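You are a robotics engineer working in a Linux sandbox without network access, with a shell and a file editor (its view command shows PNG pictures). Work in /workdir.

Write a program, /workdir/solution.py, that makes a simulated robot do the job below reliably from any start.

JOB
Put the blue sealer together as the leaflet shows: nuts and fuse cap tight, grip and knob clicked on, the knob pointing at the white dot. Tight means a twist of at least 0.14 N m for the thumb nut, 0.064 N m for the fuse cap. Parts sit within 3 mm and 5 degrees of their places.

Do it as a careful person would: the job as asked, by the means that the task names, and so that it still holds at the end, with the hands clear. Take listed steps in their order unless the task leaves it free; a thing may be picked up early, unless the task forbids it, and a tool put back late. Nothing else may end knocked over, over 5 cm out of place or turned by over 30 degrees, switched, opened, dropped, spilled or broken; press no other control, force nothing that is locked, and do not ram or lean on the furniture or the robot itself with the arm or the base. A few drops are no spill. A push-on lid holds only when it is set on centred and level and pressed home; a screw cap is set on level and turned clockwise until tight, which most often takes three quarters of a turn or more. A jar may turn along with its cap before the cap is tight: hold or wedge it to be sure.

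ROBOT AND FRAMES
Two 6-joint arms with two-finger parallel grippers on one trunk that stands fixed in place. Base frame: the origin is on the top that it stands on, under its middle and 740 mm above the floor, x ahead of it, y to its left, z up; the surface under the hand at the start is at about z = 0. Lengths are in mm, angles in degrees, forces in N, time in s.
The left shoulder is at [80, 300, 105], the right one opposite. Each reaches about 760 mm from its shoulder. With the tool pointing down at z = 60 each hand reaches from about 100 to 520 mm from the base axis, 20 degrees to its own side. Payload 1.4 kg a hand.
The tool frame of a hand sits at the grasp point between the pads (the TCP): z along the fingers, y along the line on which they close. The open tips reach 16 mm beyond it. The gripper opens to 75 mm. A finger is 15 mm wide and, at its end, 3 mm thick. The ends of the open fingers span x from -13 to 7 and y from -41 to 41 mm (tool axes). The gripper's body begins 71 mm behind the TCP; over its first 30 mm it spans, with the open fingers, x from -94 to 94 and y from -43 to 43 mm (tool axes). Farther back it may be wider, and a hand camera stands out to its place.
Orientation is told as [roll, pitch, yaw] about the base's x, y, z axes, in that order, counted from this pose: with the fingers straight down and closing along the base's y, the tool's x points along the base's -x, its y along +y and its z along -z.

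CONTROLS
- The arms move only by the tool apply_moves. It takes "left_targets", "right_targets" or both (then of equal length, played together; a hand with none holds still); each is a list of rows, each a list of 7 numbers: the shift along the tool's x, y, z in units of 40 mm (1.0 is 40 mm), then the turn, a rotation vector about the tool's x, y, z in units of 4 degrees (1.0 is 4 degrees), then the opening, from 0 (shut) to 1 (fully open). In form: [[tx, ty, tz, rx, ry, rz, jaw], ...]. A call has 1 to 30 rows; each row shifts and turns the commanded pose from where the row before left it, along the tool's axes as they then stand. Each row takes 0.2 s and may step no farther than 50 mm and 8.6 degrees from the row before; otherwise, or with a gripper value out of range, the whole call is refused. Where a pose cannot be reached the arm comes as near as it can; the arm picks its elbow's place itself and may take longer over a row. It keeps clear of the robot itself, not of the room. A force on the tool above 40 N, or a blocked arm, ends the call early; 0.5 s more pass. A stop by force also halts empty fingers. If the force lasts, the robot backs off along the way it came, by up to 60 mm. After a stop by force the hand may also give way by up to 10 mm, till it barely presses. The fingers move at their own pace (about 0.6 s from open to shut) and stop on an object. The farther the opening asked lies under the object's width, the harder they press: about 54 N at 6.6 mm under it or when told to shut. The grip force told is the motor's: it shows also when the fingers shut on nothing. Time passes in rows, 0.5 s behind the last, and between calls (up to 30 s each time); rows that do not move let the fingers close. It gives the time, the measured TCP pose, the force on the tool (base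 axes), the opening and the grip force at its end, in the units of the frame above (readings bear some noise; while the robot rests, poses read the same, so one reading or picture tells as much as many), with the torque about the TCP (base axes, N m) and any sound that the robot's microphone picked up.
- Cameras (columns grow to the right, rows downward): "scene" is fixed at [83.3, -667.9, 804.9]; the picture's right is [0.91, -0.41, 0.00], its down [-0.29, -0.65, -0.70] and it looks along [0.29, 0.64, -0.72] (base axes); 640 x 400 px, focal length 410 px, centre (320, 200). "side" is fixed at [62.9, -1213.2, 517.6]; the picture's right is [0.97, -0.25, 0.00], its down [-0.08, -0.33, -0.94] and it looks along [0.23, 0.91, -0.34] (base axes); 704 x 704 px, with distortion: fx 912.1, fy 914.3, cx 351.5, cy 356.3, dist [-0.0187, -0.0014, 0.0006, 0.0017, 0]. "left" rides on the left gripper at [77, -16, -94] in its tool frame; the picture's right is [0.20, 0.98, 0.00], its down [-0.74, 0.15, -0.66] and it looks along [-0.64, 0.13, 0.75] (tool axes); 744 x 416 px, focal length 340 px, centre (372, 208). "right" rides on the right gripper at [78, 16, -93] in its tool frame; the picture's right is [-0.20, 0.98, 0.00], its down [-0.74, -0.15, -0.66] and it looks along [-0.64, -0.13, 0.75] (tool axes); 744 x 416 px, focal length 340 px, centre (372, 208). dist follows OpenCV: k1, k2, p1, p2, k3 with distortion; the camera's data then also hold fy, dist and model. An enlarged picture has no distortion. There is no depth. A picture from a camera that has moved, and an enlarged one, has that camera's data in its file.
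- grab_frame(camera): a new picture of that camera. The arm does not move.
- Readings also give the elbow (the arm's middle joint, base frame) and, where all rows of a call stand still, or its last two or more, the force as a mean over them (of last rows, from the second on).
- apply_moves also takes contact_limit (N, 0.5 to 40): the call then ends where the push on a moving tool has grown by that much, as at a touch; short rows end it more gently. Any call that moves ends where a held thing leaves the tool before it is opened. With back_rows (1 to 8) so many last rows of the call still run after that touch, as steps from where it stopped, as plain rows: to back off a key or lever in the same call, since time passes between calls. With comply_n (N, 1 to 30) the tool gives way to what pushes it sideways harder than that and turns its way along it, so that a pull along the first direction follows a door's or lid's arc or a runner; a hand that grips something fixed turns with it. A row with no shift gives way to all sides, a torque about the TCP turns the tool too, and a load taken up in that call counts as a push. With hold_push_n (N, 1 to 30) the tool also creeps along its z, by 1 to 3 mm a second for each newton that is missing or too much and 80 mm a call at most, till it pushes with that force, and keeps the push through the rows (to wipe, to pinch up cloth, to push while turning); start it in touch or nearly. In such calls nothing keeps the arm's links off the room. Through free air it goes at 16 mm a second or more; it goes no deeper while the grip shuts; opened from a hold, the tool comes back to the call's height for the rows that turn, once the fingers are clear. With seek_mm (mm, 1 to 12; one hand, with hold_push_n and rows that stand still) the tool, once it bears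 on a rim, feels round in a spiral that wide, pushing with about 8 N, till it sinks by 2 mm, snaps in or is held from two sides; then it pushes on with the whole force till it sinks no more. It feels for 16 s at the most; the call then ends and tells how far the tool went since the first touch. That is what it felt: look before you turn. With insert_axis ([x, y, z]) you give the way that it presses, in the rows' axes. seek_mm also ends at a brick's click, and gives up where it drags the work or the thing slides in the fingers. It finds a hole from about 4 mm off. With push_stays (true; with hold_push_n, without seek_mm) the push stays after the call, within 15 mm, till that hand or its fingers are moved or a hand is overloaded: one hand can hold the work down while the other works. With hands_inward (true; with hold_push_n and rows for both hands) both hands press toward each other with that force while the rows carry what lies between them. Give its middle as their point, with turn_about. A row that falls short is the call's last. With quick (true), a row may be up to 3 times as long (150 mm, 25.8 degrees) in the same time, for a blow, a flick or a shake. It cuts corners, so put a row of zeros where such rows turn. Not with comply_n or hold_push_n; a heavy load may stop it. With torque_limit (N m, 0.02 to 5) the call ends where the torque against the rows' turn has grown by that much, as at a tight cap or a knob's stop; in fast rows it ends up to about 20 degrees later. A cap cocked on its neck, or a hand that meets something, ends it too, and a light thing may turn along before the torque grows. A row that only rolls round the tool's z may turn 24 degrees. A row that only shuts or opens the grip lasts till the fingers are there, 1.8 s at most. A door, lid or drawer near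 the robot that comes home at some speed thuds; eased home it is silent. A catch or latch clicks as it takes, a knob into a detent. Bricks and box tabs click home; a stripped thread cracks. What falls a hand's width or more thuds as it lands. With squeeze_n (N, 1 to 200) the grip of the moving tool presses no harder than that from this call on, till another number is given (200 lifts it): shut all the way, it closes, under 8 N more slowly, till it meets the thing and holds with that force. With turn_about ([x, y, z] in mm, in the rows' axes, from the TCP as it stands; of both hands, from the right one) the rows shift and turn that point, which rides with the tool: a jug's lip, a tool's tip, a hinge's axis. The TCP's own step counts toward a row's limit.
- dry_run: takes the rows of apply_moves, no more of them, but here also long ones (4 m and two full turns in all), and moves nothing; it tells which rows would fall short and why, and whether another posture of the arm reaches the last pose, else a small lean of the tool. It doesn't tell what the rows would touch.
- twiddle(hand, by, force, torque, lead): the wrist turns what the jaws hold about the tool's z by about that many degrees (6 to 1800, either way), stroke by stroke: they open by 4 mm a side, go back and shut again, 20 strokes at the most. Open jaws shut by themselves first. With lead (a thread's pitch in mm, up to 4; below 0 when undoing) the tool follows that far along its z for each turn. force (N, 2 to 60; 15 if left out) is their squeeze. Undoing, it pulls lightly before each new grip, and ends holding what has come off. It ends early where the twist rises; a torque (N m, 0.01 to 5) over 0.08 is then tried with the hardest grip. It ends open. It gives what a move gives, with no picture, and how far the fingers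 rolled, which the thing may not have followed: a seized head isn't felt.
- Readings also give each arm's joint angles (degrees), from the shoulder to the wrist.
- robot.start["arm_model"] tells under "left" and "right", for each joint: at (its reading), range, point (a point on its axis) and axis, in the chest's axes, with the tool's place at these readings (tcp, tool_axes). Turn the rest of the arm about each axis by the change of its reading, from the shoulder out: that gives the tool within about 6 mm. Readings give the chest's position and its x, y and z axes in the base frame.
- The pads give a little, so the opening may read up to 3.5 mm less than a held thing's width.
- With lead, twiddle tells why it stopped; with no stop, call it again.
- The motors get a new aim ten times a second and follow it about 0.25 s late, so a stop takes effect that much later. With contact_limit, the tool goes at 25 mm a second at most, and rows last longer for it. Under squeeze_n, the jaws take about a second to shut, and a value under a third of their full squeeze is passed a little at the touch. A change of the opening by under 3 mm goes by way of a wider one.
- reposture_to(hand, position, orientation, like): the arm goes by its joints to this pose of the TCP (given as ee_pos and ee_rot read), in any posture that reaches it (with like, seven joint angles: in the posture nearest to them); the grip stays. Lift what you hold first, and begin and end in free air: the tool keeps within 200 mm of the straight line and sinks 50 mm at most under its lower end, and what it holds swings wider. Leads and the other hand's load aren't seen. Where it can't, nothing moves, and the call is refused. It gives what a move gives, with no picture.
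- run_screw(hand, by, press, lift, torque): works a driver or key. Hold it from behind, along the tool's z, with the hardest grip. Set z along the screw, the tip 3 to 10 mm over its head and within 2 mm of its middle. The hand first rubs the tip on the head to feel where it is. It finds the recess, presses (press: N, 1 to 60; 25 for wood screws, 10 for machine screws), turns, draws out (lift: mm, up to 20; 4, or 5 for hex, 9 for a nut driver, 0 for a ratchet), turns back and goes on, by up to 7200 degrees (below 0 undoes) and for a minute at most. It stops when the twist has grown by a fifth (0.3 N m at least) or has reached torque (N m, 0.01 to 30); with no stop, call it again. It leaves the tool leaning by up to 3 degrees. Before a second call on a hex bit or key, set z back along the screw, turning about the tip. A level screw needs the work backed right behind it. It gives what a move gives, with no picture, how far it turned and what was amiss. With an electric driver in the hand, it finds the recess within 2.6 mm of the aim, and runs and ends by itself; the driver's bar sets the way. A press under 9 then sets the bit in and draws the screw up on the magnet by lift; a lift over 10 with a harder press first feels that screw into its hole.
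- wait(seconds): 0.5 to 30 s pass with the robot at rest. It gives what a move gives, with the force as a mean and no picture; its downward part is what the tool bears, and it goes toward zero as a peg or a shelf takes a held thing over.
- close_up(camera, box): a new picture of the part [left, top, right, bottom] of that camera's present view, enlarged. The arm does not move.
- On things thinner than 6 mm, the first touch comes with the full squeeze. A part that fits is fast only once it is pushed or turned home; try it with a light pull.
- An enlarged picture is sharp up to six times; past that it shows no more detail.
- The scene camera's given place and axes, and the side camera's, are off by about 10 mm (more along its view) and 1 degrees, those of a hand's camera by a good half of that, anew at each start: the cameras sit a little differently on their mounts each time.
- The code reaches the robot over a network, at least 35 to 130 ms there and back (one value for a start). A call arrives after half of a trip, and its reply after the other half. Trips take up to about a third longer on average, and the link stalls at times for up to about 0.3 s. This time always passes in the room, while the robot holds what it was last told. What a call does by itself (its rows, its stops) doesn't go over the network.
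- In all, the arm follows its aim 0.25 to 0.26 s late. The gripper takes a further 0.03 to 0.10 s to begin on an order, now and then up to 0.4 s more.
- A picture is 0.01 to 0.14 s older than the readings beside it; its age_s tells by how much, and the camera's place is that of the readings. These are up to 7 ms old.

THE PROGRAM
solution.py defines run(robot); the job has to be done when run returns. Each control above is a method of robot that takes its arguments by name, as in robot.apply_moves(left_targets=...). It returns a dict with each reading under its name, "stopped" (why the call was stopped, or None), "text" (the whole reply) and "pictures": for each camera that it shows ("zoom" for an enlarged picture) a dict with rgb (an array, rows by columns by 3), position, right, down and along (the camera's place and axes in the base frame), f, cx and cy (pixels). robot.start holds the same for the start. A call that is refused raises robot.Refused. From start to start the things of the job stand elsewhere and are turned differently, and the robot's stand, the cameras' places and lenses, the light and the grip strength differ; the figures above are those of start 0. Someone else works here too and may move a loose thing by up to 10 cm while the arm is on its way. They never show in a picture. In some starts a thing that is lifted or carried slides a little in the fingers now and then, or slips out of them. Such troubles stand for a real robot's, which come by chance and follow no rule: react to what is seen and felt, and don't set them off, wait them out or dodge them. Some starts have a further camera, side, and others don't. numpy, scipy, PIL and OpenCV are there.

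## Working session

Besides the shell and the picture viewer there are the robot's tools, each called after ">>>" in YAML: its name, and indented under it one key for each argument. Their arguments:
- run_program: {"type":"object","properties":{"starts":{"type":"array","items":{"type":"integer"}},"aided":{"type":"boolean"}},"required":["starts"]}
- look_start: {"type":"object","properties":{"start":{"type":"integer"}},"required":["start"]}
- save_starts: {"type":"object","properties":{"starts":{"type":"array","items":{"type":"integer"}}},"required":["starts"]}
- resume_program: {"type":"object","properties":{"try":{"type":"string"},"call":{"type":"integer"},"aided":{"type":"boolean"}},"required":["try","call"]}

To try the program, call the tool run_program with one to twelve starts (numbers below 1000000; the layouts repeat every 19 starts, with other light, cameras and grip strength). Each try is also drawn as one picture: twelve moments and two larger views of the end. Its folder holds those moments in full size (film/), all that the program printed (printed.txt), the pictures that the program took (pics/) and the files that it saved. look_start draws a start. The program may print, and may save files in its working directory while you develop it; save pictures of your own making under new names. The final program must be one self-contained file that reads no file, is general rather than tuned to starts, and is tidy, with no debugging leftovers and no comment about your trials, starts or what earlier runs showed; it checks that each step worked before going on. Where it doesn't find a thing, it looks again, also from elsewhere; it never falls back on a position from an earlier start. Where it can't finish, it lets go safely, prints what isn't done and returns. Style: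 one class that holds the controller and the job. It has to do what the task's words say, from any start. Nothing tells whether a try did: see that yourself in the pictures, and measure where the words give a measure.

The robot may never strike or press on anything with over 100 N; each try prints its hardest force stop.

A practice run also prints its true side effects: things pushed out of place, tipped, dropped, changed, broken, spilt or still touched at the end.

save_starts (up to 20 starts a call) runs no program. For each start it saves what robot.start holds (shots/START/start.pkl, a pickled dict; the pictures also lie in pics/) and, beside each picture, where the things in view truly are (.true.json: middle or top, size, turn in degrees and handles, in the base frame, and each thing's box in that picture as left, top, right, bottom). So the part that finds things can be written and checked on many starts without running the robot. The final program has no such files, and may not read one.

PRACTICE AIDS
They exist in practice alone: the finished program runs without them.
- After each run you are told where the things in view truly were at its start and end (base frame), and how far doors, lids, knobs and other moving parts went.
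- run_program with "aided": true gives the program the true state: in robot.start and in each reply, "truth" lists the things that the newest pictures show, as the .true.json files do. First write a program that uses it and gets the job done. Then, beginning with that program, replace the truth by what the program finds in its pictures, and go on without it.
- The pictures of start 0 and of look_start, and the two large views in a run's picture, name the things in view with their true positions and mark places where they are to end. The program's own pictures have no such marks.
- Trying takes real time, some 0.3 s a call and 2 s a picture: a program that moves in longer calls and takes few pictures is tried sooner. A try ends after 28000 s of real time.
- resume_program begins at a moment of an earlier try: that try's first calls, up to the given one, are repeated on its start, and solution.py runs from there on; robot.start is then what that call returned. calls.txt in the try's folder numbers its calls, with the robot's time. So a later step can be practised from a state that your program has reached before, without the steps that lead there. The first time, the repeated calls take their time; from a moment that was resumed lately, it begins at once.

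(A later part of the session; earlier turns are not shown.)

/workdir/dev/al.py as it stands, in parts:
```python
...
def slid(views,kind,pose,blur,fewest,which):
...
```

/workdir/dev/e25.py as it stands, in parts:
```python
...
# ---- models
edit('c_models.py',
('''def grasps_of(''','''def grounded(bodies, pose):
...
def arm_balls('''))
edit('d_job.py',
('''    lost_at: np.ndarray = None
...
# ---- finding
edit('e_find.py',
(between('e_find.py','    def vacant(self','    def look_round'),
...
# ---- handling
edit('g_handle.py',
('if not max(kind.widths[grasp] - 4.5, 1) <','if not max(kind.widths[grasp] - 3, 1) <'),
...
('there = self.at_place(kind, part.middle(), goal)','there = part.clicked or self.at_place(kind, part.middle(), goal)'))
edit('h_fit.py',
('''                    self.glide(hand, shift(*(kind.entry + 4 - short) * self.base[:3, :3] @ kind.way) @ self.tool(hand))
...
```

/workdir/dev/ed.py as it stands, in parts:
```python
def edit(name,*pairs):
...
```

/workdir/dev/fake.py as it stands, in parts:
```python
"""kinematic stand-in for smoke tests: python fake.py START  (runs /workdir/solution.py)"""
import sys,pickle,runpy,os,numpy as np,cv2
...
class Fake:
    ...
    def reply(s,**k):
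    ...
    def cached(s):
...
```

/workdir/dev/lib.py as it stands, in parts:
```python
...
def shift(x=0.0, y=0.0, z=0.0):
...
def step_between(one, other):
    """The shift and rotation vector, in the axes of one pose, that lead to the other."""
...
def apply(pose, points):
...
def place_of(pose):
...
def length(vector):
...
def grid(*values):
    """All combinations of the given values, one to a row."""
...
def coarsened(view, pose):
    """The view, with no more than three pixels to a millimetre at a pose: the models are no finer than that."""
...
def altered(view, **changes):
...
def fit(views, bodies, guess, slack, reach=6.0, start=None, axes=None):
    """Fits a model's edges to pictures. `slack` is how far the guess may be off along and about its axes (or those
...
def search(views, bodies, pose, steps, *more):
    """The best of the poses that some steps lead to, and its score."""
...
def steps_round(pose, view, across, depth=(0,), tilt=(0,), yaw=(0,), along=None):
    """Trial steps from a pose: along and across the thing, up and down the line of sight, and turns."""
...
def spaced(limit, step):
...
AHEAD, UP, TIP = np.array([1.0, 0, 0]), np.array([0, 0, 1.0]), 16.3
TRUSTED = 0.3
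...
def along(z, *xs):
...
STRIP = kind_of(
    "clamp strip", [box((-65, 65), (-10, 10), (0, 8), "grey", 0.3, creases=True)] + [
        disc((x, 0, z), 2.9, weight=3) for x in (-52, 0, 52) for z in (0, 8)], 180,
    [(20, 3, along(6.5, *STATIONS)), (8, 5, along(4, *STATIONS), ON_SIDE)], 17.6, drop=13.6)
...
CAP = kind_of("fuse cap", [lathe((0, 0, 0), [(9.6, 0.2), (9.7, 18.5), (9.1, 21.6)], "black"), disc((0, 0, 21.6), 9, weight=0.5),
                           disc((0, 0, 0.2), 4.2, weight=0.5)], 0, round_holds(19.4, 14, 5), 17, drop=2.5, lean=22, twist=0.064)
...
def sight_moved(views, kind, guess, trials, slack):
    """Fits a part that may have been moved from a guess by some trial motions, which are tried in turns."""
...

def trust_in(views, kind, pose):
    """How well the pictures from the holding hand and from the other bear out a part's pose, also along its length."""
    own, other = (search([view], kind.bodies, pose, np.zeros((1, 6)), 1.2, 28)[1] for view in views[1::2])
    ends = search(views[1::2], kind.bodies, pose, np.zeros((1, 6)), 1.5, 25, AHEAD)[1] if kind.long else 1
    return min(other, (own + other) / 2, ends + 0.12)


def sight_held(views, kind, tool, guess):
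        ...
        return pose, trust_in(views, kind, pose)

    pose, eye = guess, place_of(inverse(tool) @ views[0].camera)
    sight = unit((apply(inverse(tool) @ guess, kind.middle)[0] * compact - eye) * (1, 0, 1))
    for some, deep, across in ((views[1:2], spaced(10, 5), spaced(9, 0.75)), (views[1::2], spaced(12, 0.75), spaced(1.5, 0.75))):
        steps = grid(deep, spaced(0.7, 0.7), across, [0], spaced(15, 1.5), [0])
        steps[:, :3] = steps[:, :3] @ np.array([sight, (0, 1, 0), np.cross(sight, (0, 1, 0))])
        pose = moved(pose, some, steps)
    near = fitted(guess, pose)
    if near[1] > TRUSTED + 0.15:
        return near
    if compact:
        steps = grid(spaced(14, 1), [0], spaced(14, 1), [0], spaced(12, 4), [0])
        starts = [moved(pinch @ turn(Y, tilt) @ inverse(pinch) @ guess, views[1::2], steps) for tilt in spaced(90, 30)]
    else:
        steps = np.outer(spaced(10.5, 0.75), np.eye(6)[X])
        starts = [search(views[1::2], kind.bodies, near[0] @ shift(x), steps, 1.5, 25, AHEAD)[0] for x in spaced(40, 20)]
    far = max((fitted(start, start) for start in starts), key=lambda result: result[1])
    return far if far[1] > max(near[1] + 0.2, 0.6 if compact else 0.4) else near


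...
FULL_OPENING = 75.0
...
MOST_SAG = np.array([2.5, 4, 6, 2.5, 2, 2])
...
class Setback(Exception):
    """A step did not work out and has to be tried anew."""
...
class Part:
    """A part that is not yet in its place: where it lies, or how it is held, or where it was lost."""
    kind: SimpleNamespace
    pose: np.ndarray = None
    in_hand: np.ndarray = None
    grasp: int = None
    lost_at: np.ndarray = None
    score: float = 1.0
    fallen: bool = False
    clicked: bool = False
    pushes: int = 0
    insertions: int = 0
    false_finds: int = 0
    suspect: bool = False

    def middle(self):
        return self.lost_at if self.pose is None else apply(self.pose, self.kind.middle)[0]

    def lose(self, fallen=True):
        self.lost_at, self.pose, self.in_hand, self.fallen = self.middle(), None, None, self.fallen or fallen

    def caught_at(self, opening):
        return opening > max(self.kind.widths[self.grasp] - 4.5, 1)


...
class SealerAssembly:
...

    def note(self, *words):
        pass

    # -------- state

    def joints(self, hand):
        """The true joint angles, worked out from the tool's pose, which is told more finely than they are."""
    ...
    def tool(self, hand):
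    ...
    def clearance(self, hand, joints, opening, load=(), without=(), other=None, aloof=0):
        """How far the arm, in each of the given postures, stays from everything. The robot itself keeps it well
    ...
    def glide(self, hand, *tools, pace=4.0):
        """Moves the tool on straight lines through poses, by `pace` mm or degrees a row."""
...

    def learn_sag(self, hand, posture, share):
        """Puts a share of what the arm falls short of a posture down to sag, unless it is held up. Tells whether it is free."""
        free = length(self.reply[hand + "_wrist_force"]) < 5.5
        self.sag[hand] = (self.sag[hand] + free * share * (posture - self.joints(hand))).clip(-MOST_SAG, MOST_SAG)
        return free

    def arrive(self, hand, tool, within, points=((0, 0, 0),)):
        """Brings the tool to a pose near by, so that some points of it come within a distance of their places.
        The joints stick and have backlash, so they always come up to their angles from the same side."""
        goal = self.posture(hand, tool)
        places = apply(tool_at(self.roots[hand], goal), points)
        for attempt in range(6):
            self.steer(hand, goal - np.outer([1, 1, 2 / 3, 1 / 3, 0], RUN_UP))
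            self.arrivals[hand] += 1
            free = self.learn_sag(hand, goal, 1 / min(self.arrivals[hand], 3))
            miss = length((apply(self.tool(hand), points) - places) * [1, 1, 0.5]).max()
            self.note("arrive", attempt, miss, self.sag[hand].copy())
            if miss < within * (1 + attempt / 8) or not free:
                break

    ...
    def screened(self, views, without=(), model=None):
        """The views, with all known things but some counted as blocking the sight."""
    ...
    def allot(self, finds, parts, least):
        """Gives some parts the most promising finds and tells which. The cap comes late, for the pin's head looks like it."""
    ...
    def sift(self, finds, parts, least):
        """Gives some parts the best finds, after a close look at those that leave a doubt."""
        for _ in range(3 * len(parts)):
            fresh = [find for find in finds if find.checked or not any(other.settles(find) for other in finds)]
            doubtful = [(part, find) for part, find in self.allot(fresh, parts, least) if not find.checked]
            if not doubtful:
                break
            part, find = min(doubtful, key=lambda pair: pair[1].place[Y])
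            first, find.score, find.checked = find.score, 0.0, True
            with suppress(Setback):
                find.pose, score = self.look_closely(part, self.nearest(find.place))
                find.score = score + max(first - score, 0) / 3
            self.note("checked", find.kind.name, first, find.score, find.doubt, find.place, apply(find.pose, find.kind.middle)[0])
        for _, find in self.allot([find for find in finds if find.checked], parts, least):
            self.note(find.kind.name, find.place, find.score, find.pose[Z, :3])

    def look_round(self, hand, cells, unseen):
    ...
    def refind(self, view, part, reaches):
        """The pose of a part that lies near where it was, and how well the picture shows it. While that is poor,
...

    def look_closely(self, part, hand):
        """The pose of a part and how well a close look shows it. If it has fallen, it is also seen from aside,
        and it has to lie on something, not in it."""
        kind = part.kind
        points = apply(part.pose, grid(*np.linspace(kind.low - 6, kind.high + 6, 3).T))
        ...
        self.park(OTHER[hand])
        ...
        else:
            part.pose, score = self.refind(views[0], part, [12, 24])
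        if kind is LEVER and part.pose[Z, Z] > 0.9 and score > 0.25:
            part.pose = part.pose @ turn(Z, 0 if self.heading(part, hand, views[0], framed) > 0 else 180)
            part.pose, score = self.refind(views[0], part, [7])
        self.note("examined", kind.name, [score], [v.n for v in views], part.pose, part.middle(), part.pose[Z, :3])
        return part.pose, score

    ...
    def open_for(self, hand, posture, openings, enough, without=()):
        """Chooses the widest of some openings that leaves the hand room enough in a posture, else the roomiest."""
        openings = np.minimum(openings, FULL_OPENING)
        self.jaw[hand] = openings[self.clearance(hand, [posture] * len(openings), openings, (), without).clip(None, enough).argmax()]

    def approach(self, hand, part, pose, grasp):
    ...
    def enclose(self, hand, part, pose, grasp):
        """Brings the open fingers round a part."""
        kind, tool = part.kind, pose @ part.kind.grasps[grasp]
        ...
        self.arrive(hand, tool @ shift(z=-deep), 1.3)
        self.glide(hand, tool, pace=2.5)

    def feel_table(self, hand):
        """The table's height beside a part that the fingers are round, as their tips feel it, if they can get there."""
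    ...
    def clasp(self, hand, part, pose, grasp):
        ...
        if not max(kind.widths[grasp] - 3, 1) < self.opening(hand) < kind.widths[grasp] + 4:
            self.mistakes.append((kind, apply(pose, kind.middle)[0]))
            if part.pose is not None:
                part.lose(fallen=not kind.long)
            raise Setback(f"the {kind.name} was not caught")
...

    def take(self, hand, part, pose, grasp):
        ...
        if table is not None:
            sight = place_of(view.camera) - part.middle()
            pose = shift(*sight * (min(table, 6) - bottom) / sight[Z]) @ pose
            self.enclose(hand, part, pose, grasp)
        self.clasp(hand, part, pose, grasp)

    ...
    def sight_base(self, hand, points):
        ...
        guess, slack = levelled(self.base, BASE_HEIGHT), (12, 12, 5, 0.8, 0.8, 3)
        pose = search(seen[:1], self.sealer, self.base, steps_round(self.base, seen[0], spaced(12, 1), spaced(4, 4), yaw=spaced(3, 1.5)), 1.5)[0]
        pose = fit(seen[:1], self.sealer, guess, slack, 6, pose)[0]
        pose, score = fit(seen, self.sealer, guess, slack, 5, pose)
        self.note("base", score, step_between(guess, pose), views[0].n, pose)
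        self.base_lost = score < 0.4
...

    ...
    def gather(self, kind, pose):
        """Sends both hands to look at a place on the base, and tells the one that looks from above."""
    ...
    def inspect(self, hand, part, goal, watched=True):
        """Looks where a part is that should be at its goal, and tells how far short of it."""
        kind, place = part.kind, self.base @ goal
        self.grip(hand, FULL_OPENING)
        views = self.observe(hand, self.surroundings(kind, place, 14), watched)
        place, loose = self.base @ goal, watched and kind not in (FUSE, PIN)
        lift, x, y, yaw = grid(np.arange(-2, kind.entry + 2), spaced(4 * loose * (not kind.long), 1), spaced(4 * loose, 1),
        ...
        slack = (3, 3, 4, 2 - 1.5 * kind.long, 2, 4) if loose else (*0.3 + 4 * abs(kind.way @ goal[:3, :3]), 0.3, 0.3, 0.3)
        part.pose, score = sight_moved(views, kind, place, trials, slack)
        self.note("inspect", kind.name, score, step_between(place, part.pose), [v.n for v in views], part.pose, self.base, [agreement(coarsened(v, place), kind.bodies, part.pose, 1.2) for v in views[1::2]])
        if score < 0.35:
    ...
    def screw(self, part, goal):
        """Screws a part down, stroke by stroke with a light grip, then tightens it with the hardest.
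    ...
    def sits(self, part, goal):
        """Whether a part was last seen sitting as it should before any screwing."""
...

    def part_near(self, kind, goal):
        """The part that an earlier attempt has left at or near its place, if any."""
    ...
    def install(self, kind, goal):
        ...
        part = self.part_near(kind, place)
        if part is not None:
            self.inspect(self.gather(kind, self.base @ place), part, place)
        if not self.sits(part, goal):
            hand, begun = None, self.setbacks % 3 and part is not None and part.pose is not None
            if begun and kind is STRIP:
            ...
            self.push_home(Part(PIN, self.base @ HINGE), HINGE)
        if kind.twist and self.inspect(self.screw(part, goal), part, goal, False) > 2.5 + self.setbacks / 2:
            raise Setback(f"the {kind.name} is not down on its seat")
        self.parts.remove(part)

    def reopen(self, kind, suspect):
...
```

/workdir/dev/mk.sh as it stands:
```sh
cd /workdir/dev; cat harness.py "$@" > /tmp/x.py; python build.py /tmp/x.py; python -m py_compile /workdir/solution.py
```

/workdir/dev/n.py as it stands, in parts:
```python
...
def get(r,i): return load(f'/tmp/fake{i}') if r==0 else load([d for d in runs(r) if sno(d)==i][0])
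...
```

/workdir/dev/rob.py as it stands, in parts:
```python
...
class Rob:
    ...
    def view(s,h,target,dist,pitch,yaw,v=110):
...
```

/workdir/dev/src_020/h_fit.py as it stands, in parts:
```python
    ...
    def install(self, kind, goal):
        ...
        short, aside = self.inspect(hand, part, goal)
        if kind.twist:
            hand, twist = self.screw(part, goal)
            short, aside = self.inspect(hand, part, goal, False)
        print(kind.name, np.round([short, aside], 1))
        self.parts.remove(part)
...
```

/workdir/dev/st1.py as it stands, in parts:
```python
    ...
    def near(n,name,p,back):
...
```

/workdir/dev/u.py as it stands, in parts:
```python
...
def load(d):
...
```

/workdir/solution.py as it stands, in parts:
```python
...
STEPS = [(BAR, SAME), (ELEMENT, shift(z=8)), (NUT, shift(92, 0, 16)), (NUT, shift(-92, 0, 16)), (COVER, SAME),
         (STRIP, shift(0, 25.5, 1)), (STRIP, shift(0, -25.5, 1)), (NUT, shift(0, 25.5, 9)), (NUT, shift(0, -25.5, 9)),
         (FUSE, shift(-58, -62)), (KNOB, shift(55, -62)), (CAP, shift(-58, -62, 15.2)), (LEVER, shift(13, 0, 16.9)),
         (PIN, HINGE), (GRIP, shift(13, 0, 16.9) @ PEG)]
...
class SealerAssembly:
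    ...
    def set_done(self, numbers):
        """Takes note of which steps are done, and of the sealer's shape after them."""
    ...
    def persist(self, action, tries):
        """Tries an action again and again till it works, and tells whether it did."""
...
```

```bash
cd /workdir/dev; export OMP_NUM_THREADS=1; python - <<'E'
from ed import *
edit('c_models.py',
('''def trust_in(views, kind, pose):''','''def slid(views, kind, pose):
    """A clamp strip also fits its picture fairly well one hole farther along. Gives the pose there, if its
    holes and ends show clearly better, else None."""
    if kind is not STRIP:
        return None
    views, steps = [coarsened(view, pose) for view in views], grid(spaced(8, 1), spaced(2, 1), [0], [0], [0], spaced(1, 1))
    found = [search(views, kind.bodies, pose @ shift(x), steps, 1.5, 40) for x in (0, -52, 52)]
    merits = [score + search(views, kind.bodies, there, np.zeros((1, 6)), 1.5, 25, AHEAD)[1]
              + search(views, kind.bodies[:1], there, np.zeros((1, 6)), 1.5, 8, AHEAD)[1] for there, score in found]
    return found[np.argmax(merits)][0] if max(merits) > merits[0] + 0.18 else None


def trust_in(views, kind, pose):'''),
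('''    near = fitted(guess, pose)
    if near[1] > TRUSTED + 0.15:
''','''    near = fitted(guess, pose)
    farther = slid(views, kind, near[0])
    if farther is not None:
        return fitted(farther, farther)
    if near[1] > TRUSTED + 0.15:
'''))
edit('e_find.py',
('''    def look_closely(self, part, hand):''','''    def look_closely(self, part, hand, first=True):'''),
('''            part.pose, score = self.refind(views[0], part, [12, 24])
''','''            part.pose, score = self.refind(views[0], part, [12, 24])
        farther = slid(self.screened(views, [part]), kind, part.pose) if first else None
        if farther is not None:
            part.pose = farther
            return self.look_closely(part, hand, False)
'''),
('''        for _, find in self.allot([find for find in finds if find.checked], parts, least):
            self.note(find.kind.name, find.place, find.score, find.pose[Z, :3])
''','''        self.allot([find for find in finds if find.checked], parts, least)
'''))
edit('g_handle.py',
('''        """Chooses the widest of some openings that leaves the hand room enough in a posture, else the roomiest."""
        openings = np.minimum(openings, FULL_OPENING)
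        self.jaw[hand] = openings[self.clearance(hand, [posture] * len(openings), openings, (), without).clip(None, enough).argmax()]
''','''        """Chooses the widest of some openings that leaves the hand room enough in a posture, or nearly as much as any."""
        openings = np.minimum(openings, FULL_OPENING)
        room = self.clearance(hand, [posture] * len(openings), openings, (), without).clip(None, enough)
        self.jaw[hand] = openings[(room + 0.15 * openings).argmax()]
'''),
('''        """Brings the open fingers round a part."""''','''        """Brings the open fingers round a part. Where friction leaves them short of it, they are sent on farther."""'''),
('''        self.glide(hand, tool, pace=2.5)

''','''        beyond = 0.0
        for _ in range(3):
            self.glide(hand, tool @ shift(z=beyond), pace=2.5)
            short = step_between(self.tool(hand), tool)[Z]
            if short < 1.1 or not self.free(hand):
                break
            beyond += min(short, 2.5)

'''),
('''            sight = place_of(view.camera) - part.middle()
            pose = shift(*sight * (min(table, 6) - bottom) / sight[Z]) @ pose
''','''            sight, deeper = place_of(view.camera) - part.middle(), 0.7 * (kind is STRIP) * (1 + min(self.setbacks, 2))
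            pose = shift(*sight * (min(table, 3.3) - bottom) / sight[Z] - deeper * UP) @ pose
'''),
('''            self.mistakes.append((kind, apply(pose, kind.middle)[0]))
            if part.pose is not None:
''','''            if not (kind.long and part.score > 0.6):
                self.mistakes.append((kind, apply(pose, kind.middle)[0]))
            if part.pose is not None:
'''),
('''        pose = search(seen[:1], self.sealer, self.base, steps_round(self.base, seen[0], spaced(12, 1), spaced(4, 4), yaw=spaced(3, 1.5)), 1.5)[0]
        pose = fit(seen[:1], self.sealer, guess, slack, 6, pose)[0]
        pose, score = fit(seen, self.sealer, guess, slack, 5, pose)
''','''
        def fitted(some, start, *steps, yaw):
            start = search(some, self.sealer, start, steps_round(start, seen[0], *steps, yaw=yaw), 1.5)[0]
            return fit(seen, self.sealer, guess, slack, 5, fit(seen[:1], self.sealer, guess, slack, 6, start)[0])

        pose, score = fitted(seen[:1], self.base, spaced(12, 1), spaced(4, 4), yaw=spaced(3, 1.5))
        while score < 0.8:
            better = fitted(seen, pose, spaced(8, 1), spaced(12, 4), yaw=spaced(3, 1))
            if better[1] < score + 0.05:
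                break
            pose, score = better
'''),
('''        """Looks where a part is that should be at its goal, and tells how far short of it."""
        kind, place = part.kind, self.base @ goal
''','''        """Looks where a part is that should be at its goal, and tells how far short of it.
        The cap is hardly darker than the base, so any edge counts for it."""
        kind, place = part.kind, self.base @ goal
        model = altered(kind, bodies=[altered(body, tint="any") for body in kind.bodies]) if kind is CAP else kind
'''),
('''        part.pose, score = sight_moved(views, kind, place, trials, slack)
''','''        pose, score = sight_moved(views, model, place, trials, slack)
        farther = slid(views, kind, pose)
        part.pose = pose if farther is None else farther
'''))
edit('d_job.py',
('''    def learn_sag(self, hand, posture, share):
        """Puts a share of what the arm falls short of a posture down to sag, unless it is held up. Tells whether it is free."""
        free = length(self.reply[hand + "_wrist_force"]) < 5.5
        self.sag[hand] = (self.sag[hand] + free * share * (posture - self.joints(hand))).clip(-MOST_SAG, MOST_SAG)
        return free
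''','''    def free(self, hand):
        """Whether a hand feels no more than the joints' friction."""
        return length(self.reply[hand + "_wrist_force"]) < 5.5

    def learn_sag(self, hand, posture, share):
        """Puts a share of what the arm falls short of a posture down to sag, unless it is held up."""
        self.sag[hand] = (self.sag[hand] + self.free(hand) * share * (posture - self.joints(hand))).clip(-MOST_SAG, MOST_SAG)
'''),
('''            free = self.learn_sag(hand, goal,''','''            self.learn_sag(hand, goal,'''),
('''(1 + attempt / 8) or not free:''','''(1 + attempt / 8) or not self.free(hand):'''),
('''    clicked: bool = False
''','''    clicked: bool = False
    tight: bool = False
'''))
edit('h_fit.py',
('''        if part is not None:
            self.inspect(self.gather(kind, self.base @ place), part, place)
        if not self.sits(part, goal):
''','''        if part is not None:
            self.inspect(self.gather(kind, self.base @ place), part, place)
        if not (self.sits(part, goal) or part is not None and part.tight):
'''),
('''        if kind.twist and self.inspect(self.screw(part, goal), part, goal, False) > 2.5 + self.setbacks / 2:
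            raise Setback(f"the {kind.name} is not down on its seat")
        self.parts.remove(part)
''','''        if kind.twist:
            self.fasten(part, goal)
        self.parts.remove(part)
'''),
('''    def part_near(self, kind, goal):''','''    def fasten(self, part, goal):
        """Screws a part tight and checks that it is down. If it can't be made out, it has to feel tight a second time."""
        was_tight, part.tight = part.tight, False
        hand = self.screw(part, goal)
        part.tight = True
        short = self.inspect(hand, part, goal, False)
        if short > 2.5 + self.setbacks / 2 and not (was_tight and part.pose is None):
            raise Setback(f"the {part.kind.name} was not seen down on its seat")

    def part_near(self, kind, goal):'''))
E
cat > build.py <<'E'
import glob,sys,re
src=''.join(open(f).read() for f in sorted(glob.glob('/workdir/src/[a-y]_*.py')))
open('/workdir/dev/lib.py','w').write(src)
def final(src):
    src=src.replace('    def note(self, *words):\n        pass\n\n','')
    return ''.join(l for l in src.splitlines(True) if not l.lstrip().startswith('self.note('))
if len(sys.argv)>1:
    open('/workdir/solution.py','w').write(final(src) if sys.argv[1]=='final' else src+'\n\n'+open(sys.argv[1]).read())
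E
python build.py final; python -m py_compile ../solution.py; grep -n "note\|\.n\b" ../solution.py; python -m pyflakes ../solution.py; wc ../solution.py; awk 'length>150' ../solution.py | wc -l; cat fake.py; cat ../src/f_plan.py
```

```text
966:        """Takes note of a load that has slipped out of the fingers."""
977:        """Takes note of which steps are done, and of the sealer's shape after them."""
  2527  18489 148192 ../solution.py
3
"""kinematic stand-in for smoke tests: python fake.py START  (runs /workdir/solution.py)"""
import sys,pickle,runpy,os,numpy as np,cv2
from scipy.spatial import ConvexHull
sys.path.insert(0,'/workdir/dev')
from lib import *
from p1 import ideal
from u import start,read_joints
COL={'tan':(190,150,100),'grey':(175,175,175),'blue':(70,115,180),'unblue':(90,90,90),'brass':(170,120,30),'red':(170,100,68),'black':(18,18,18),'white':(235,235,230),'any':(190,190,195),None:(30,30,30)}
def faces(b):
    if not hasattr(b,'F'):
        c=b.middle+(b.corners-b.middle)*(b.half/np.maximum(b.half-b.soft,1e-3));H=ConvexHull(c);b.F=(c,H.equations)
    return b.F
DROPS=os.environ.get('DROPS','').split(',')
class Fake:
    class Refused(Exception): pass
    def __init__(s,i):
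        s.w=ideal(i);s.start=dict(start(i));s.q={h:read_joints(s.start,h) for h in SIDES};s.aim={h:read_tool(s.start,h) for h in SIDES}
        s.jaw=dict.fromkeys(SIDES,75.);s.held=dict.fromkeys(SIDES);s.t=0;s.rng=np.random.default_rng(i);s.mount=dict(s.w.mount)
    def tool(s,h): return tool_at(ROOTS[h],s.q[h])
    def reply(s,**k):
        r=dict(time=s.t,stopped=None,text='',pictures={})
        for h in SIDES:
            T=s.tool(h);r[h+'_ee_pos']=place_of(T).tolist();r[h+'_ee_rot']=Rotation.from_matrix((T@DOWN)[:3,:3]).as_euler('xyz',degrees=True).tolist()
            r[h+'_joint angles']=[0]*7;r[h+'_grip_width']=s.jaw[h];r[h+'_grasp_force']=0;r[h+'_wrist_force']=[0,0,0];r[h+'_torque']=[0,0,0]
        return {**r,**k}
    def settle(s,p,tumble=False):
        for k,g in STEPS:
            if k is p.kind and not tumble:
                G=s.w.base@g@k.turns;d=step_between(G,p.pose);j=np.argmin(length(d[:,3:]))
                if length(np.cross(place_of(inverse(s.w.base)@p.pose)-place_of(g),k.way))<4 and length(d[j,:3])<30:
                    p.pose=G[j]
                    if k is FUSE and 0 or k.twist and not getattr(p,'screwed',0): p.pose=s.w.base@shift(z=k.drop)@inverse(s.w.base)@p.pose
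                    return
        R=p.kind.rests;r=R[s.rng.integers(len(R))] if tumble else max(R,key=lambda r:r[2,:3]@p.pose[2,:3])
        M=p.pose@inverse(r);p.pose=shift(*p.pose[:2,3])@turn(Z,yaw_of(M))@r
        if tumble: p.pose=shift(*s.rng.normal(size=2)*20)@p.pose;print('FAKE drop',p.kind.name,r[2,:3].round(1),place_of(p.pose).round())
    def apply_moves(s,left_targets=None,right_targets=None,**k):
        for h,rows in (('left',left_targets),('right',right_targets)):
            for r in rows or []:
                st=np.array(r[:6])*[40,40,40,4,4,4]
                if len(rows)>30 or length(st[:3])>50*(1+2*('quick' in k)) or length(st[3:])>8.6*(1+2*('quick' in k)) or not 0<=r[6]<=1: raise s.Refused('row')
                s.aim[h]=s.aim[h]@nudge(st);low=apply(s.aim[h],grid((-4.7,3.8),(-s.jaw[h]/2-1,s.jaw[h]/2+1),[TIP]))[:,2].min()
                c=joints_for(ROOTS[h],shift(z=max(0,-low))@s.aim[h]);s.t+=.2
                if np.isfinite(c).all(): s.q[h]=np.clip(s.q[h],c-FRICTION,c+FRICTION) if low>0 else c
                T=s.tool(h);j=r[6]*75
                if s.held[h]: s.held[h][0].pose=T@s.held[h][1]
                if s.held[h] and j>s.held[h][2]:
                    if not (s.held[OTHER[h]] and s.held[OTHER[h]][0] is s.held[h][0]): s.settle(s.held[h][0])
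                    s.held[h]=None
                if s.held[h] and T[2,3]>70 and s.held[h][0].kind.name in DROPS and s.w.gaps(place_of(T)[None]*[1,1,0],0,s.w.parts,False)[0]>50:
                    DROPS.remove(s.held[h][0].kind.name);s.settle(s.held[h][0],True);s.held[h]=None
                if not s.held[h]:
                    s.jaw[h]=j
                    for p in s.w.parts:
                        L=inverse(p.pose)@T;l=apply(L,[[0,0,14]])[0];G=p.kind.turns[:,None]@p.kind.squared
                        if not ((l>p.kind.low-4).all() and (l<p.kind.high+4).all()) or j>5: continue
                        d=np.linalg.norm((G-L)[...,:3,:]*[20,20,20,1],axis=(2,3));a,b=np.unravel_index(d.argmin(),d.shape);w=p.kind.widths[b]
                        if w<=s.prev(h):
                            I=between_pads(inverse(T)@p.pose,G[a,b]);s.held[h]=(p,I,w);s.jaw[h]=w-1;p.pose=T@I
                setattr(s,'p'+h,s.jaw[h])
        s.t+=.5;r=s.reply();h='left' if left_targets else 'right'
        if 'torque_limit' in k:
            s.nt=getattr(s,'nt',0)+1
            if s.held[h]: s.held[h][0].screwed=1
            if s.nt%2==0: r['stopped']='the torque grew';s.aim[h]=s.tool(h)
        if s.held[h]:
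            p=s.held[h][0];r[h+'_torque']=[0,0,.4]
            if any(kk is p.kind and length(place_of(s.w.base@g)-place_of(p.pose))<2 for kk,g in STEPS): r['heard']='snap'
        return r
    def prev(s,h): return getattr(s,'p'+h,75)
    def reposture_to(s,hand,position,orientation,like):
        s.aim[hand]=read_tool({hand+'_ee_pos':position,hand+'_ee_rot':orientation},hand);return s.reply()
    def wait(s,seconds): return s.reply()
    def grab_frame(s,camera): return s.reply(pictures={camera:s.render(camera,(0,0,744,416))})
    def close_up(s,camera,box): return s.reply(pictures={'zoom':s.render(camera,box)})
    def render(s,h,box):
        p=s.start['pictures'][h];z=744/(box[2]-box[0]);f=p['f']*z;cx,cy=(p['cx']-box[0])*z,(p['cy']-box[1])*z
        cam=s.tool(h)@s.mount[h];im=np.full((416,744,3),75,np.float32);zb=np.full((416,744),1e9,np.float32)
        things=[(BASE,s.w.base),(hand_bodies(s.jaw[h]),s.tool(h))]+[(b[:1] if b is LEAFLET else b,q) for b,q in s.w.fixtures]+[(q.kind.bodies,q.pose) for q in s.w.parts]+[(WALL,shift(0,s.w.limits[1,1]))]
        for bodies,pose in things:
            L=inverse(cam)@pose;B=inverse(L)
            for b in bodies:
                c,eq=faces(b);P=apply(L,c)
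                if P[:,2].max()<5: continue
                uv=P[:,:2]/P[:,2:].clip(1)*f+[cx-.5,cy-.5];lo=np.floor(uv.min(0)).clip(0,[744,416]).astype(int);hi=np.ceil(uv.max(0)+1).clip(0,[744,416]).astype(int)
                if (hi<=lo).any(): continue
                v,u=np.mgrid[lo[1]:hi[1],lo[0]:hi[0]];R=np.float32(np.stack([(u-cx+.5)/f,(v-cy+.5)/f,u*0+1],-1)@B[:3,:3].T);E=np.unique(eq.round(5),axis=0)
                ent=np.zeros(u.shape,np.float32);lea=ent+1e8;sh=ent+1
                for e in E:
                    sl=R@np.float32(e[:3]);cut=np.float32(-(e[:3]@B[:3,3]+e[3]))/np.where(abs(sl)<1e-9,np.float32(1e-9),sl);m=(sl<0)&(cut>ent)
                    ent=np.where(m,cut,ent);sh=np.where(m,np.float32(.7+.3*(pose[:3,:3]@e[:3])@[.3,.2,.93]),sh);lea=np.where(sl>0,np.minimum(lea,cut),lea)
                Z_=zb[lo[1]:hi[1],lo[0]:hi[0]];m=(ent<lea)&(ent<Z_+.1)&(ent>0);Z_[m]=ent[m]
                col=COL[b.tint if b.half.min()>.1 or b.tint!='any' else bodies[0].tint] if not(b.tint=='any' and b.half.min()<.1 and b.half.max()<5) else (40,40,40)
                im[lo[1]:hi[1],lo[0]:hi[0]][m]=sh[m][:,None]*col
        return dict(rgb=cv2.GaussianBlur(im,(0,0),.7).astype(np.uint8),f=f,cx=cx,cy=cy,position=cam[:3,3],right=cam[:3,0],down=cam[:3,1],along=cam[:3,2])
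WALL=[box((0,900),(0,5),(0,300),'black')]
if __name__=='__main__':
    F=Fake(int(sys.argv[1]));os.makedirs('/tmp/fake'+sys.argv[1],exist_ok=True);os.chdir('/tmp/fake'+sys.argv[1]);M=runpy.run_path('/workdir/solution.py');G=M['run'].__globals__
    def cached(s):
        for hand in SIDES: s.park(hand) if s.play(hand,[shift(z=25)@s.aim[hand]]) is None else 0
        s.number=int(sys.argv[1]);s.base,s.limits=F.w.base,F.w.limits;s.fixtures=[(G['LEAFLET'] if b is LEAFLET else G['BOARD'],p) for b,p in F.w.fixtures];s.first_mount=dict(s.mount)
        for p,q in zip(s.parts,F.w.parts): p.pose=q.pose
        s.first_places=[(p.kind,p.middle()) for p in s.parts];s.sweep(s.survey_views,s.work_area(),2)
    def surveyed(s):
        cached(s);s.first_places=[];s.survey();print([(p.kind.name,round(p.score,2),None if p.pose is None else min(round(length(p.middle()-q.middle()),1) for q in F.w.parts if q.kind.name==p.kind.name)) for p in s.parts])
    G['cached']=cached if len(sys.argv)<3 else surveyed
    M['run'](F)

    # -------- planning

    def toil(self, hand, tools, lift):
        """How hard it is for a hand to be at each of some poses and to lift from there."""
        toil = strain(hand, tools)
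        steep = np.isfinite(toil)
        tools = tools[steep]
        joints = joints_for(self.roots[hand], tools)
        leeway = np.min([self.leeway(hand, joints), self.leeway(hand, joints_for(self.roots[hand], shift(*lift) @ tools))]
                        + [abs(joints - posture).max(1) - 8 for posture in self.refused[hand]], 0)
        toil[steep] += np.where(leeway > 4, (1 - leeway / 20).clip(0) ** 2 + (joints[:, 5] / 150) ** 2, np.inf)
        return toil

    def rate(self, hand, tools, extra, openings, lifts, part):
        """The costs of some poses of the tool, if the hand keeps clear of all but a part after each of the lifts and when
        drawn back. For a part that has fallen into a corner, the margin round the hand may be given up as a last resort.
        Only the most promising are worked out. After setbacks chance has a say, so that other ways are tried."""
        toil = self.toil(hand, tools, lifts[-1]) + extra + self.random.random(tools.shape[:-2]) * min(self.setbacks / 2, 2)
        costs, ranked = np.full(toil.shape, np.inf), np.argsort(toil, axis=None)[:np.isfinite(toil).sum()]
        for first in range(0, len(ranked), 400):
            some = np.unravel_index(ranked[first:first + 400], toil.shape)
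            stations = [shift(*lift) @ tools[some] for lift in lifts] + [shift(*lifts[0]) @ tools[some] @ shift(z=-24)]
            clear = np.min([self.clearance(hand, joints_for(self.roots[hand], poses), np.broadcast_to(openings, toil.shape)[some],
                                           (), [part], PARKED) for poses in stations], 0)
            tight = np.where((clear > -3) & (part is not None and part.fallen), 200 - 20 * clear, np.inf)
            costs[some] = toil[some] + np.where(clear > 0.3, 2 / clear.clip(1), tight)
            if (costs < 200).sum() > 100:
                break
        return costs

    def options(self, hand, part, pose, lifts, room, extra=0.0):
        """For each grasp, the cost at the best of a part's like poses, with `room` beside the part, and that pose."""
        kind = part.kind
        poses = pose @ kind.turns
        costs = self.rate(hand, poses[:, None] @ kind.grasps, kind.awkward / 2 + extra, kind.widths + 2 * room, lifts, part)
        return costs.min(0), poses[costs.argmin(0)]

    def taking(self, hand, part, pose):
        return self.options(hand, part, pose, np.outer([0, 20], UP), 4)

    def fitting(self, hand, part, goal):
        """The options at a part's goal. The hand's camera has to see the base there, so it should not face away from it.
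        On the palm grip the pads should close across the pressure arm, for then they tell exactly where its end is."""
        kind, tools = part.kind, (goal @ part.kind.turns)[:, None] @ part.kind.grasps
        blind = ((tools[..., :3, X] * (BASE_TOP.mean(0) - place_of(tools))).sum(-1) / 90).clip(0)
        blind = 3 * (1 + tools[..., X, X]) if kind is GRIP else blind
        lifts = np.outer([kind.drop, kind.entry + 8], self.base[:3, :3] @ kind.way)
        return self.options(hand, part, self.base @ goal, lifts, 2, np.where(kind.rough, np.inf, blind))

    def free_spots(self, part, rest):
        """Places on the table, each with a turn, where a part may lie in a rest well clear of all else."""
        kind, middle = part.kind, 0.6 * self.base[1, 3]
        x, y, yaw = self.random.uniform((130, middle - 300, 0), (480, middle + 300, 360), (700, 3)).T
        spots = shift(x, y) @ turn(Z, yaw)
        gaps = self.gaps(apply(spots @ rest, kind.balls[:, :3]), kind.balls[:, 3], [part], floor=False).min(1)
        return spots[(gaps > 22) & (y > self.base[1, 3] - 330)][:200]

    def via_table(self, part, released, rest, before, after):
        """For the best few spots, the options of letting a part go there so that it comes to a rest, and the cost of
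        going on from there. `before` and `after` tell what each grasp costs each hand before and after."""
        kind, spots = part.kind, self.free_spots(part, rest)

        def roughly(pose, costs):
            tools, totals = (pose @ kind.turns)[:, None] @ kind.grasps, []
            for hand in SIDES:
                best = np.unravel_index(np.argsort(strain(hand, tools) + costs[hand], axis=None)[:200], tools.shape[:2])
                totals.append((self.toil(hand, spots[:, None] @ tools[best], 20 * UP) + costs[hand][best[1]]).min(1))
            return np.min(totals, 0)

        there, wanted = roughly(released, before), 5
        for spot in spots[np.argsort(there + roughly(rest, after).clip(0, 30))[:min(14, np.isfinite(there).sum())]]:
            puts = {hand: self.taking(hand, part, spot @ released) for hand in SIDES}
            if any(np.isfinite(before[hand] + puts[hand][0]).any() for hand in SIDES):
                takes = puts if np.allclose(released, rest) else {hand: self.taking(hand, part, spot @ rest) for hand in SIDES}
                onward = min((takes[hand][0] + after[hand]).min() for hand in SIDES)
                yield puts, min(onward, 30)
                wanted -= onward < 30
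            if not wanted:
                break

    def meeting(self, hand, part, grasp, other):
        """A low posture in which a hand holds a part by one grasp so that the other hand can take it by another."""
        kind, poses = part.kind, shift(*self.random.uniform((170, -220, 70), (450, 220, 240), (12000, 3)).T)
        poses[:, :3, :3] = Rotation.from_quat(self.random.normal(size=(len(poses), 4))).as_matrix()
        postures = {who: np.array([joints_for(self.roots[who], poses @ tool @ shift(z=-back)) for back in (0, 55)])
                    for who, tool in ((hand, grasp), (OTHER[hand], other))}
        leeway = np.min([self.leeway(who, joints).min(0) for who, joints in postures.items()], 0)
        over_base = self.gaps(place_of(poses) * [1, 1, 0], 0, self.parts, floor=False) < 60
        load = np.c_[apply(inverse(grasp), kind.balls[:, :3]), kind.balls[:, 3]]
        for i in np.argsort(np.where(leeway > 10, poses[:, Z, 3] - 3 * leeway.clip(0, 25) + 50 * over_base, np.inf))[:min(60, (leeway > 10).sum())]:
            arms = [arm_balls(who, self.roots[who], joints[:1, i], kind.width + 10) for who, joints in postures.items()]
            if apart(*arms[0], arms[1][0][0], arms[1][1])[0] > -1 and all(
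                    self.clearance(who, joints[:, i], FULL_OPENING, load if who == hand else (), [part], PARKED).min() > 18
                    for who, joints in postures.items()):
                return postures[hand][0, i]
        return None

    def handover(self, hand, part, costs, onward):
        """The best way for a hand to take a part and pass it to the other, given what each grasp costs either."""
        kind, pairs = part.kind, []
        turned, second = grid(range(len(kind.turns)), np.flatnonzero(np.isfinite(onward))).astype(int).T
        others = kind.turns[turned] @ kind.grasps[second]
        middles, radii = hand_balls(OTHER[hand], kind.widths[second] + 12)
        for first in np.argsort(costs)[:min(16, np.isfinite(costs).sum())]:
            mine, sizes = hand_balls(hand, kind.widths[first] + 8)
            room = apart(apply(others, middles), radii, apply(kind.squared[first], mine), sizes)
            total = costs[first] + onward[second] + np.where(room > 0.5, 8 / room.clip(1), np.inf)
            pairs += [(total[i], first, i) for i in np.argsort(total)[:3] if np.isfinite(total[i])]
        for cost, first, i in sorted(pairs)[:12]:
            posture = self.meeting(hand, part, kind.squared[first], others[i])
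            if posture is not None:
                return SimpleNamespace(cost=cost, grasp=first, posture=posture, turned=kind.turns[turned[i]], second=second[i])
        return None

    def plan(self, parts, goal):
        """Which of some like parts to take next, with which hand and grasp, and where to put it: at its goal or,
        where a new grasp does better, on the table or into the other hand. A round part that has toppled is
        stood up by tilting the hand, in stages if need be. None if there is no way."""
        kind, plans = parts[0].kind, []
        fits = {hand: self.fitting(hand, parts[0], goal) for hand in SIDES}
        takes = {(part, hand): self.taking(hand, part, part.pose) for part in parts for hand in SIDES}
        toppled = [part for part in parts if part.pose[Z, :3] @ kind.rests[0][Z, :3] < 0.6]
        unsure = toppled if kind is KNOB else []

        def consider(puts, extra, final):
            for (part, hand), (costs, poses) in takes.items():
                total = costs + puts[hand][0] + (np.inf if final and part in unsure else extra)
                best = total.argmin()
                plans.append(SimpleNamespace(cost=total[best], part=part, hand=hand, grasp=best, start=poses[best],
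                                             end=puts[hand][1][best], final=final, passing=None))

        consider(fits, 0, True)
        before = {hand: np.min([takes[part, hand][0] for part in parts], 0) for hand in SIDES}
        after = {hand: costs for hand, (costs, _) in fits.items()}
        for released, rest, cost in kind.stopovers[:None if toppled else 1]:
            if min(plan.cost for plan in plans) > cost + 2.5:
                for puts, onward in self.via_table(parts[0], released, rest, before, after):
                    consider(puts, cost + onward, False)
            tools = (released @ kind.turns)[:, None] @ kind.grasps
            after = {hand: np.minimum(after[hand], 15 + strain(hand, tools).min(0)) for hand in SIDES} if kind is not FUSE else after
        for (part, hand), (costs, poses) in takes.items():
            if kind.long and part in toppled and min(plan.cost for plan in plans) > costs.min() + 9:
                onward, ends = fits[OTHER[hand]]
                spare = np.where(kind.rough, np.inf, 6 + kind.awkward + 3 * (1 + kind.grasps[:, Z, Z]))
                passing = None if kind is PIN else self.handover(hand, part, costs, np.minimum(onward, spare))
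                if passing is not None:
                    plans.append(SimpleNamespace(
                        cost=passing.cost + 6, part=part, hand=hand, grasp=passing.grasp, start=poses[passing.grasp],
                        end=ends[passing.second], final=np.isfinite(onward[passing.second]), passing=passing))
        return min((plan for plan in plans if np.isfinite(plan.cost)), key=lambda plan: plan.cost, default=None)
python3.13: No module named pyflakes
```

```bash
cd /workdir/dev; export OMP_NUM_THREADS=1; cat > x12.py <<'E'
def experiment(s):
    cached(s)
    for number in range(len(STEPS)):
        t=time.time()
        if not s.persist(partial(s.carry_out, number), 3): s.parts.pop(0); s.set_done(s.done+[number])
        print(number, round(time.time()-t), flush=True)
E
sh mk.sh x12.py; (timeout 420 python fake.py 9 > /tmp/f9.txt 2>&1 &) ; sleep 8; python build.py final; cat > unused.py <<'E'
import ast,re
src=open('/workdir/solution.py').read();T=ast.parse(src)
for f in ast.walk(T):
    if isinstance(f,ast.FunctionDef):
        st={n.id for n in ast.walk(f) if isinstance(n,ast.Name) and isinstance(n.ctx,ast.Store)}|{a.arg for a in f.args.args}
        ld={n.id for n in ast.walk(f) if isinstance(n,ast.Name) and isinstance(n.ctx,ast.Load)}
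        u=st-ld-{'_'}
        if u: print(f.name,u)
        if len(re.findall(r'\b'+f.name+r'\b',src))<2: print('unused def',f.name)
for n in T.body:
    for t in ast.walk(n) if isinstance(n,(ast.Assign,)) else []:
        if isinstance(t,ast.Name) and isinstance(t.ctx,ast.Store) and len(re.findall(r'\b'+t.id+r'\b',src))<2: print('unused',t.id)
    if isinstance(n,(ast.Import,ast.ImportFrom)):
        for a in n.names:
            if len(re.findall(r'\b'+(a.asname or a.name)+r'\b',src))<2: print('unused import',a.name)
E
python unused.py; awk 'length>150' ../solution.py; cat > z4.py <<'E'
from n import *
import pickle
S=pickle.load(open('/tmp/strips.pkl','rb'));c={}
for r,st,n,what,sc,err,pose,views in S:
    if what=='before' or err[0]>45: continue
    f=slid([altered(v,rgb=cv2.imdecode(v.rgb,1)) for v in views],STRIP,pose)
    k=(what,'alias' if 40<abs(err[1])<64 else 'good' if abs(err[1])<15 else 'other','stay' if f is None else 'right' if abs(step_between(pose,f)[0]-err[1])<14 else 'wrong');c[k]=c.get(k,0)+1
print(c)
E
python z4.py; sleep 150; cat /tmp/f9.txt
```

```text
unused def __init__
spot {'self'}
surroundings {'self'}
hand_over {'score'}
    stopovers = [(rests[0], 0, 1.5), (rests[0], lean, 2.5)][:1 + bool(lean)] + [(rests[-1], 0, 40), (TOPPLED, 15, 80), (UPSIDE_DOWN, 0, 120)] * (not long)
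        u, v = np.moveaxis(((local[..., :2] / local[..., 2:].clip(1) * lens.focal + lens.centre) // 8 + 1).clip(0, np.array(free.shape) - 1).astype(int), -1, 0)
                    free[free] = self.clearance(hand, joints_for(self.roots[hand], tools[free]), width + 10, (), self.parts, PARKED) > 1.8 - self.setbacks / 2
{('examined', 'good', 'stay'): 94, ('examined', 'alias', 'right'): 29, ('load', 'good', 'stay'): 102, ('inspect', 'good', 'stay'): 22, ('examined', 'other', 'stay'): 6, ('examined', 'alias', 'stay'): 1, ('examined', 'other', 'wrong'): 1, ('load', 'alias', 'right'): 6, ('inspect', 'alias', 'right'): 2}
0 11
1 10
2 21
3 17
4 23
Setback: the clamp strip does not sit right
5 15
Setback: the clamp strip could not be taken in a way that suits its place
Setback: the clamp strip could not be taken in a way that suits its place
Setback: the clamp strip could not be taken in a way that suits its place
6 87
7 16
Setback: max() iterable argument is empty
Traceback (most recent call last):
  File "/workdir/solution.py", line 2170, in fetch
    if plan.passing is None:
            ^^^^^^^^^^^^^^^^
  File "/workdir/solution.py", line 1666, in locate
    moved = any(reach <= 250 or part.grasp is not None for part in lost)
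                           ^^^^^^^^^^^^^^^^^^^^^^^^^^^^^^^^^^^^^^^
ValueError: max() iterable argument is empty

Setback: max() iterable argument is empty
Traceback (most recent call last):
  File "/workdir/solution.py", line 2170, in fetch
    if plan.passing is None:
            ^^^^^^^^^^^^^^^^
  File "/workdir/solution.py", line 1666, in locate
    moved = any(reach <= 250 or part.grasp is not None for part in lost)
                           ^^^^^^^^^^^^^^^^^^^^^^^^^^^^^^^^^^^^^^^
ValueError: max() iterable argument is empty

Setback: max() iterable argument is empty
Traceback (most recent call last):
  File "/workdir/solution.py", line 2170, in fetch
    if plan.passing is None:
            ^^^^^^^^^^^^^^^^
  File "/workdir/solution.py", line 1666, in locate
    moved = any(reach <= 250 or part.grasp is not None for part in lost)
                           ^^^^^^^^^^^^^^^^^^^^^^^^^^^^^^^^^^^^^^^
ValueError: max() iterable argument is empty

8 0
```

```bash
cd /workdir/dev; export OMP_NUM_THREADS=1; sleep 75; tail -8 /tmp/f9.txt; ls -la /tmp/fake9; python n.py 0 9 | grep -n "strip" | grep -v cover | cut -c1-150 | head -50
```

```text
8 0
9 12
10 13
11 16
12 19
13 44
14 12
sim 1483 cpu 316 real 319 {'apply_moves': 27, 'reposture_to': 0, 'grab_frame': 34, 'close_up': 32} calls 1118
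total 71688
drwxr-xr-x  2 agent agent     4096 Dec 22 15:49 .
drwxrwxrwt 14 root  root      4096 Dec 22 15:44 ..
-rw-r--r--  1 agent agent 73396410 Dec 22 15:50 dev.pkl
103:287 267 examined clamp strip [0.94] [440.1  79.1   4.2] [-0. -0.  1.]
104:287 267 plan clamp strip left 3.34 True False 1.0 False
105:289 269 before clamp strip 0.98 [-0.2 -0.1  0.2  0.9  0.1  0. ] 289
109:297 280 gripped clamp strip 19 [ 1.1 -0.6  2.9  0.3  0.5  0. ]
111:305 287 load clamp strip 0.67 [ 0.4 -0.  -1.7  0.  -0.1 -0.2] [0.92, 0.67]
114:310 289 load clamp strip 0.83 [ 0.3 -0.1 -1.1  0.   0.1 -0.3] [0.82, 0.84]
116:315 291 load clamp strip 0.84 [ 0.2 -0.  -0.3 -0.   0.4 -0.4] [0.83, 0.85]
118:324 295 inspect clamp strip 0.91 [-0.1 -0.5  1.6  1.2  0.5  0.2] [0.86, 0.86]
119:324 295 setback Setback('the clamp strip does not sit right')
120:332 307 inspect clamp strip 0.86 [ 0.2 -1.1 -0.5  0.3 -0.2  0.2] [0.83, 0.92]
121:335 315 examined clamp strip [0.96] [593.1  27.2   4.3] [0. 0. 1.]
122:335 315 drag clamp strip [593.1  27.2   4.3] [-95.   0.   0.]
123:337 316 rub clamp strip left 1.93 0.85 [-0.2 -0.3  0.1 -0.1  0.2 -0. ]
126:353 351 examined clamp strip [0.96] [592.9  27.2   4.3] [ 0. -0.  1.]
127:353 351 drag clamp strip [592.9  27.2   4.3] [-95.   0.   0.]
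128:355 353 rub clamp strip left 1.93 0.85 [ 0.1  0.1  0.1 -0.2 -0.1  0. ]
131:371 386 examined clamp strip [0.95] [592.9  27.    4.1] [ 0. -0.  1.]
132:371 386 drag clamp strip [592.9  27.    4.1] [-95.   0.   0.]
133:373 390 rub clamp strip left 1.94 0.85 [ 0.3  0.1  0.2 -0.3 -0.1  0. ]
136:389 430 examined clamp strip [0.95] [592.9  27.1   4.2] [ 0. -0.  1.]
137:389 430 drag clamp strip [592.9  27.1   4.2] [-95.   0.   0.]
138:391 432 rub clamp strip left 1.93 0.85 [ 0.2  0.1  0.2 -0.2 -0.1  0. ]
141:407 468 examined clamp strip [0.95] [592.9  27.2   4.2] [ 0. -0.  1.]
142:407 468 drag clamp strip [592.9  27.2   4.2] [-95.   0.   0.]
143:409 469 rub clamp strip left 1.94 0.85 [ 0.1  0.1  0.2 -0.3 -0.1  0.1]
146:425 503 examined clamp strip [0.95] [592.9  26.9   4.1] [ 0. -0.  1.]
147:425 503 drag clamp strip [592.9  26.9   4.1] [-95.   0.   0.]
148:427 508 rub clamp strip left 1.94 0.85 [ 0.4  0.1  0.2 -0.3 -0.   0. ]
151:443 539 examined clamp strip [0.95] [592.9  27.    4.1] [ 0. -0.  1.]
152:443 539 drag clamp strip [592.9  27.    4.1] [-95.   0.   0.]
153:445 543 rub clamp strip left 1.94 0.85 [ 0.3  0.1  0.2 -0.3 -0.  -0. ]
156:451 559 setback Setback('the clamp strip could not be taken in a way that suits its place')
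157:461 576 examined clamp strip [0.96] [592.9  27.    4.1] [-0. -0.  1.]
158:461 576 drag clamp strip [592.9  27.    4.1] [-95.   0.   0.]
159:463 578 rub clamp strip left 2.31 0.84 [ 0.   0.1  0.   0.2  0.1 -0.1]
162:479 611 examined clamp strip [0.94] [592.9  27.    4.1] [ 0. -0.  1.]
163:479 611 drag clamp strip [592.9  27.    4.1] [-95.   0.   0.]
164:481 614 rub clamp strip left 2.12 0.84 [ 0.   0.1  0.   0.3 -0.   0.1]
167:497 646 examined clamp strip [0.96] [593.   27.2   4.3] [-0. -0.  1.]
168:497 646 drag clamp strip [593.   27.2   4.3] [-95.   0.   0.]
169:499 648 rub clamp strip left 2.09 0.85 [ 0.1  0.2  0.   0.2 -0.1  0.1]
172:515 680 examined clamp strip [0.96] [593.   27.2   4.3] [ 0. -0.  1.]
173:515 680 drag clamp strip [593.   27.2   4.3] [-95.   0.   0.]
174:517 683 rub clamp strip left 2.07 0.84 [ 0.1  0.4  0.   0.7 -0.1  0.1]
177:533 717 examined clamp strip [0.94] [592.9  27.1   4.2] [-0. -0.  1.]
178:533 717 drag clamp strip [592.9  27.1   4.2] [-95.   0.   0.]
179:535 718 rub clamp strip left 2.09 0.85 [ 0.2  0.1  0.2 -0.3 -0.1  0.1]
182:551 751 examined clamp strip [0.95] [593.   27.    4.1] [-0. -0.  1.]
183:551 751 drag clamp strip [593.   27.    4.1] [-95.   0.   0.]
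184:553 756 rub clamp strip left 1.99 0.85 [ 0.2  0.1  0.2 -0.3 -0.1  0.1]
```

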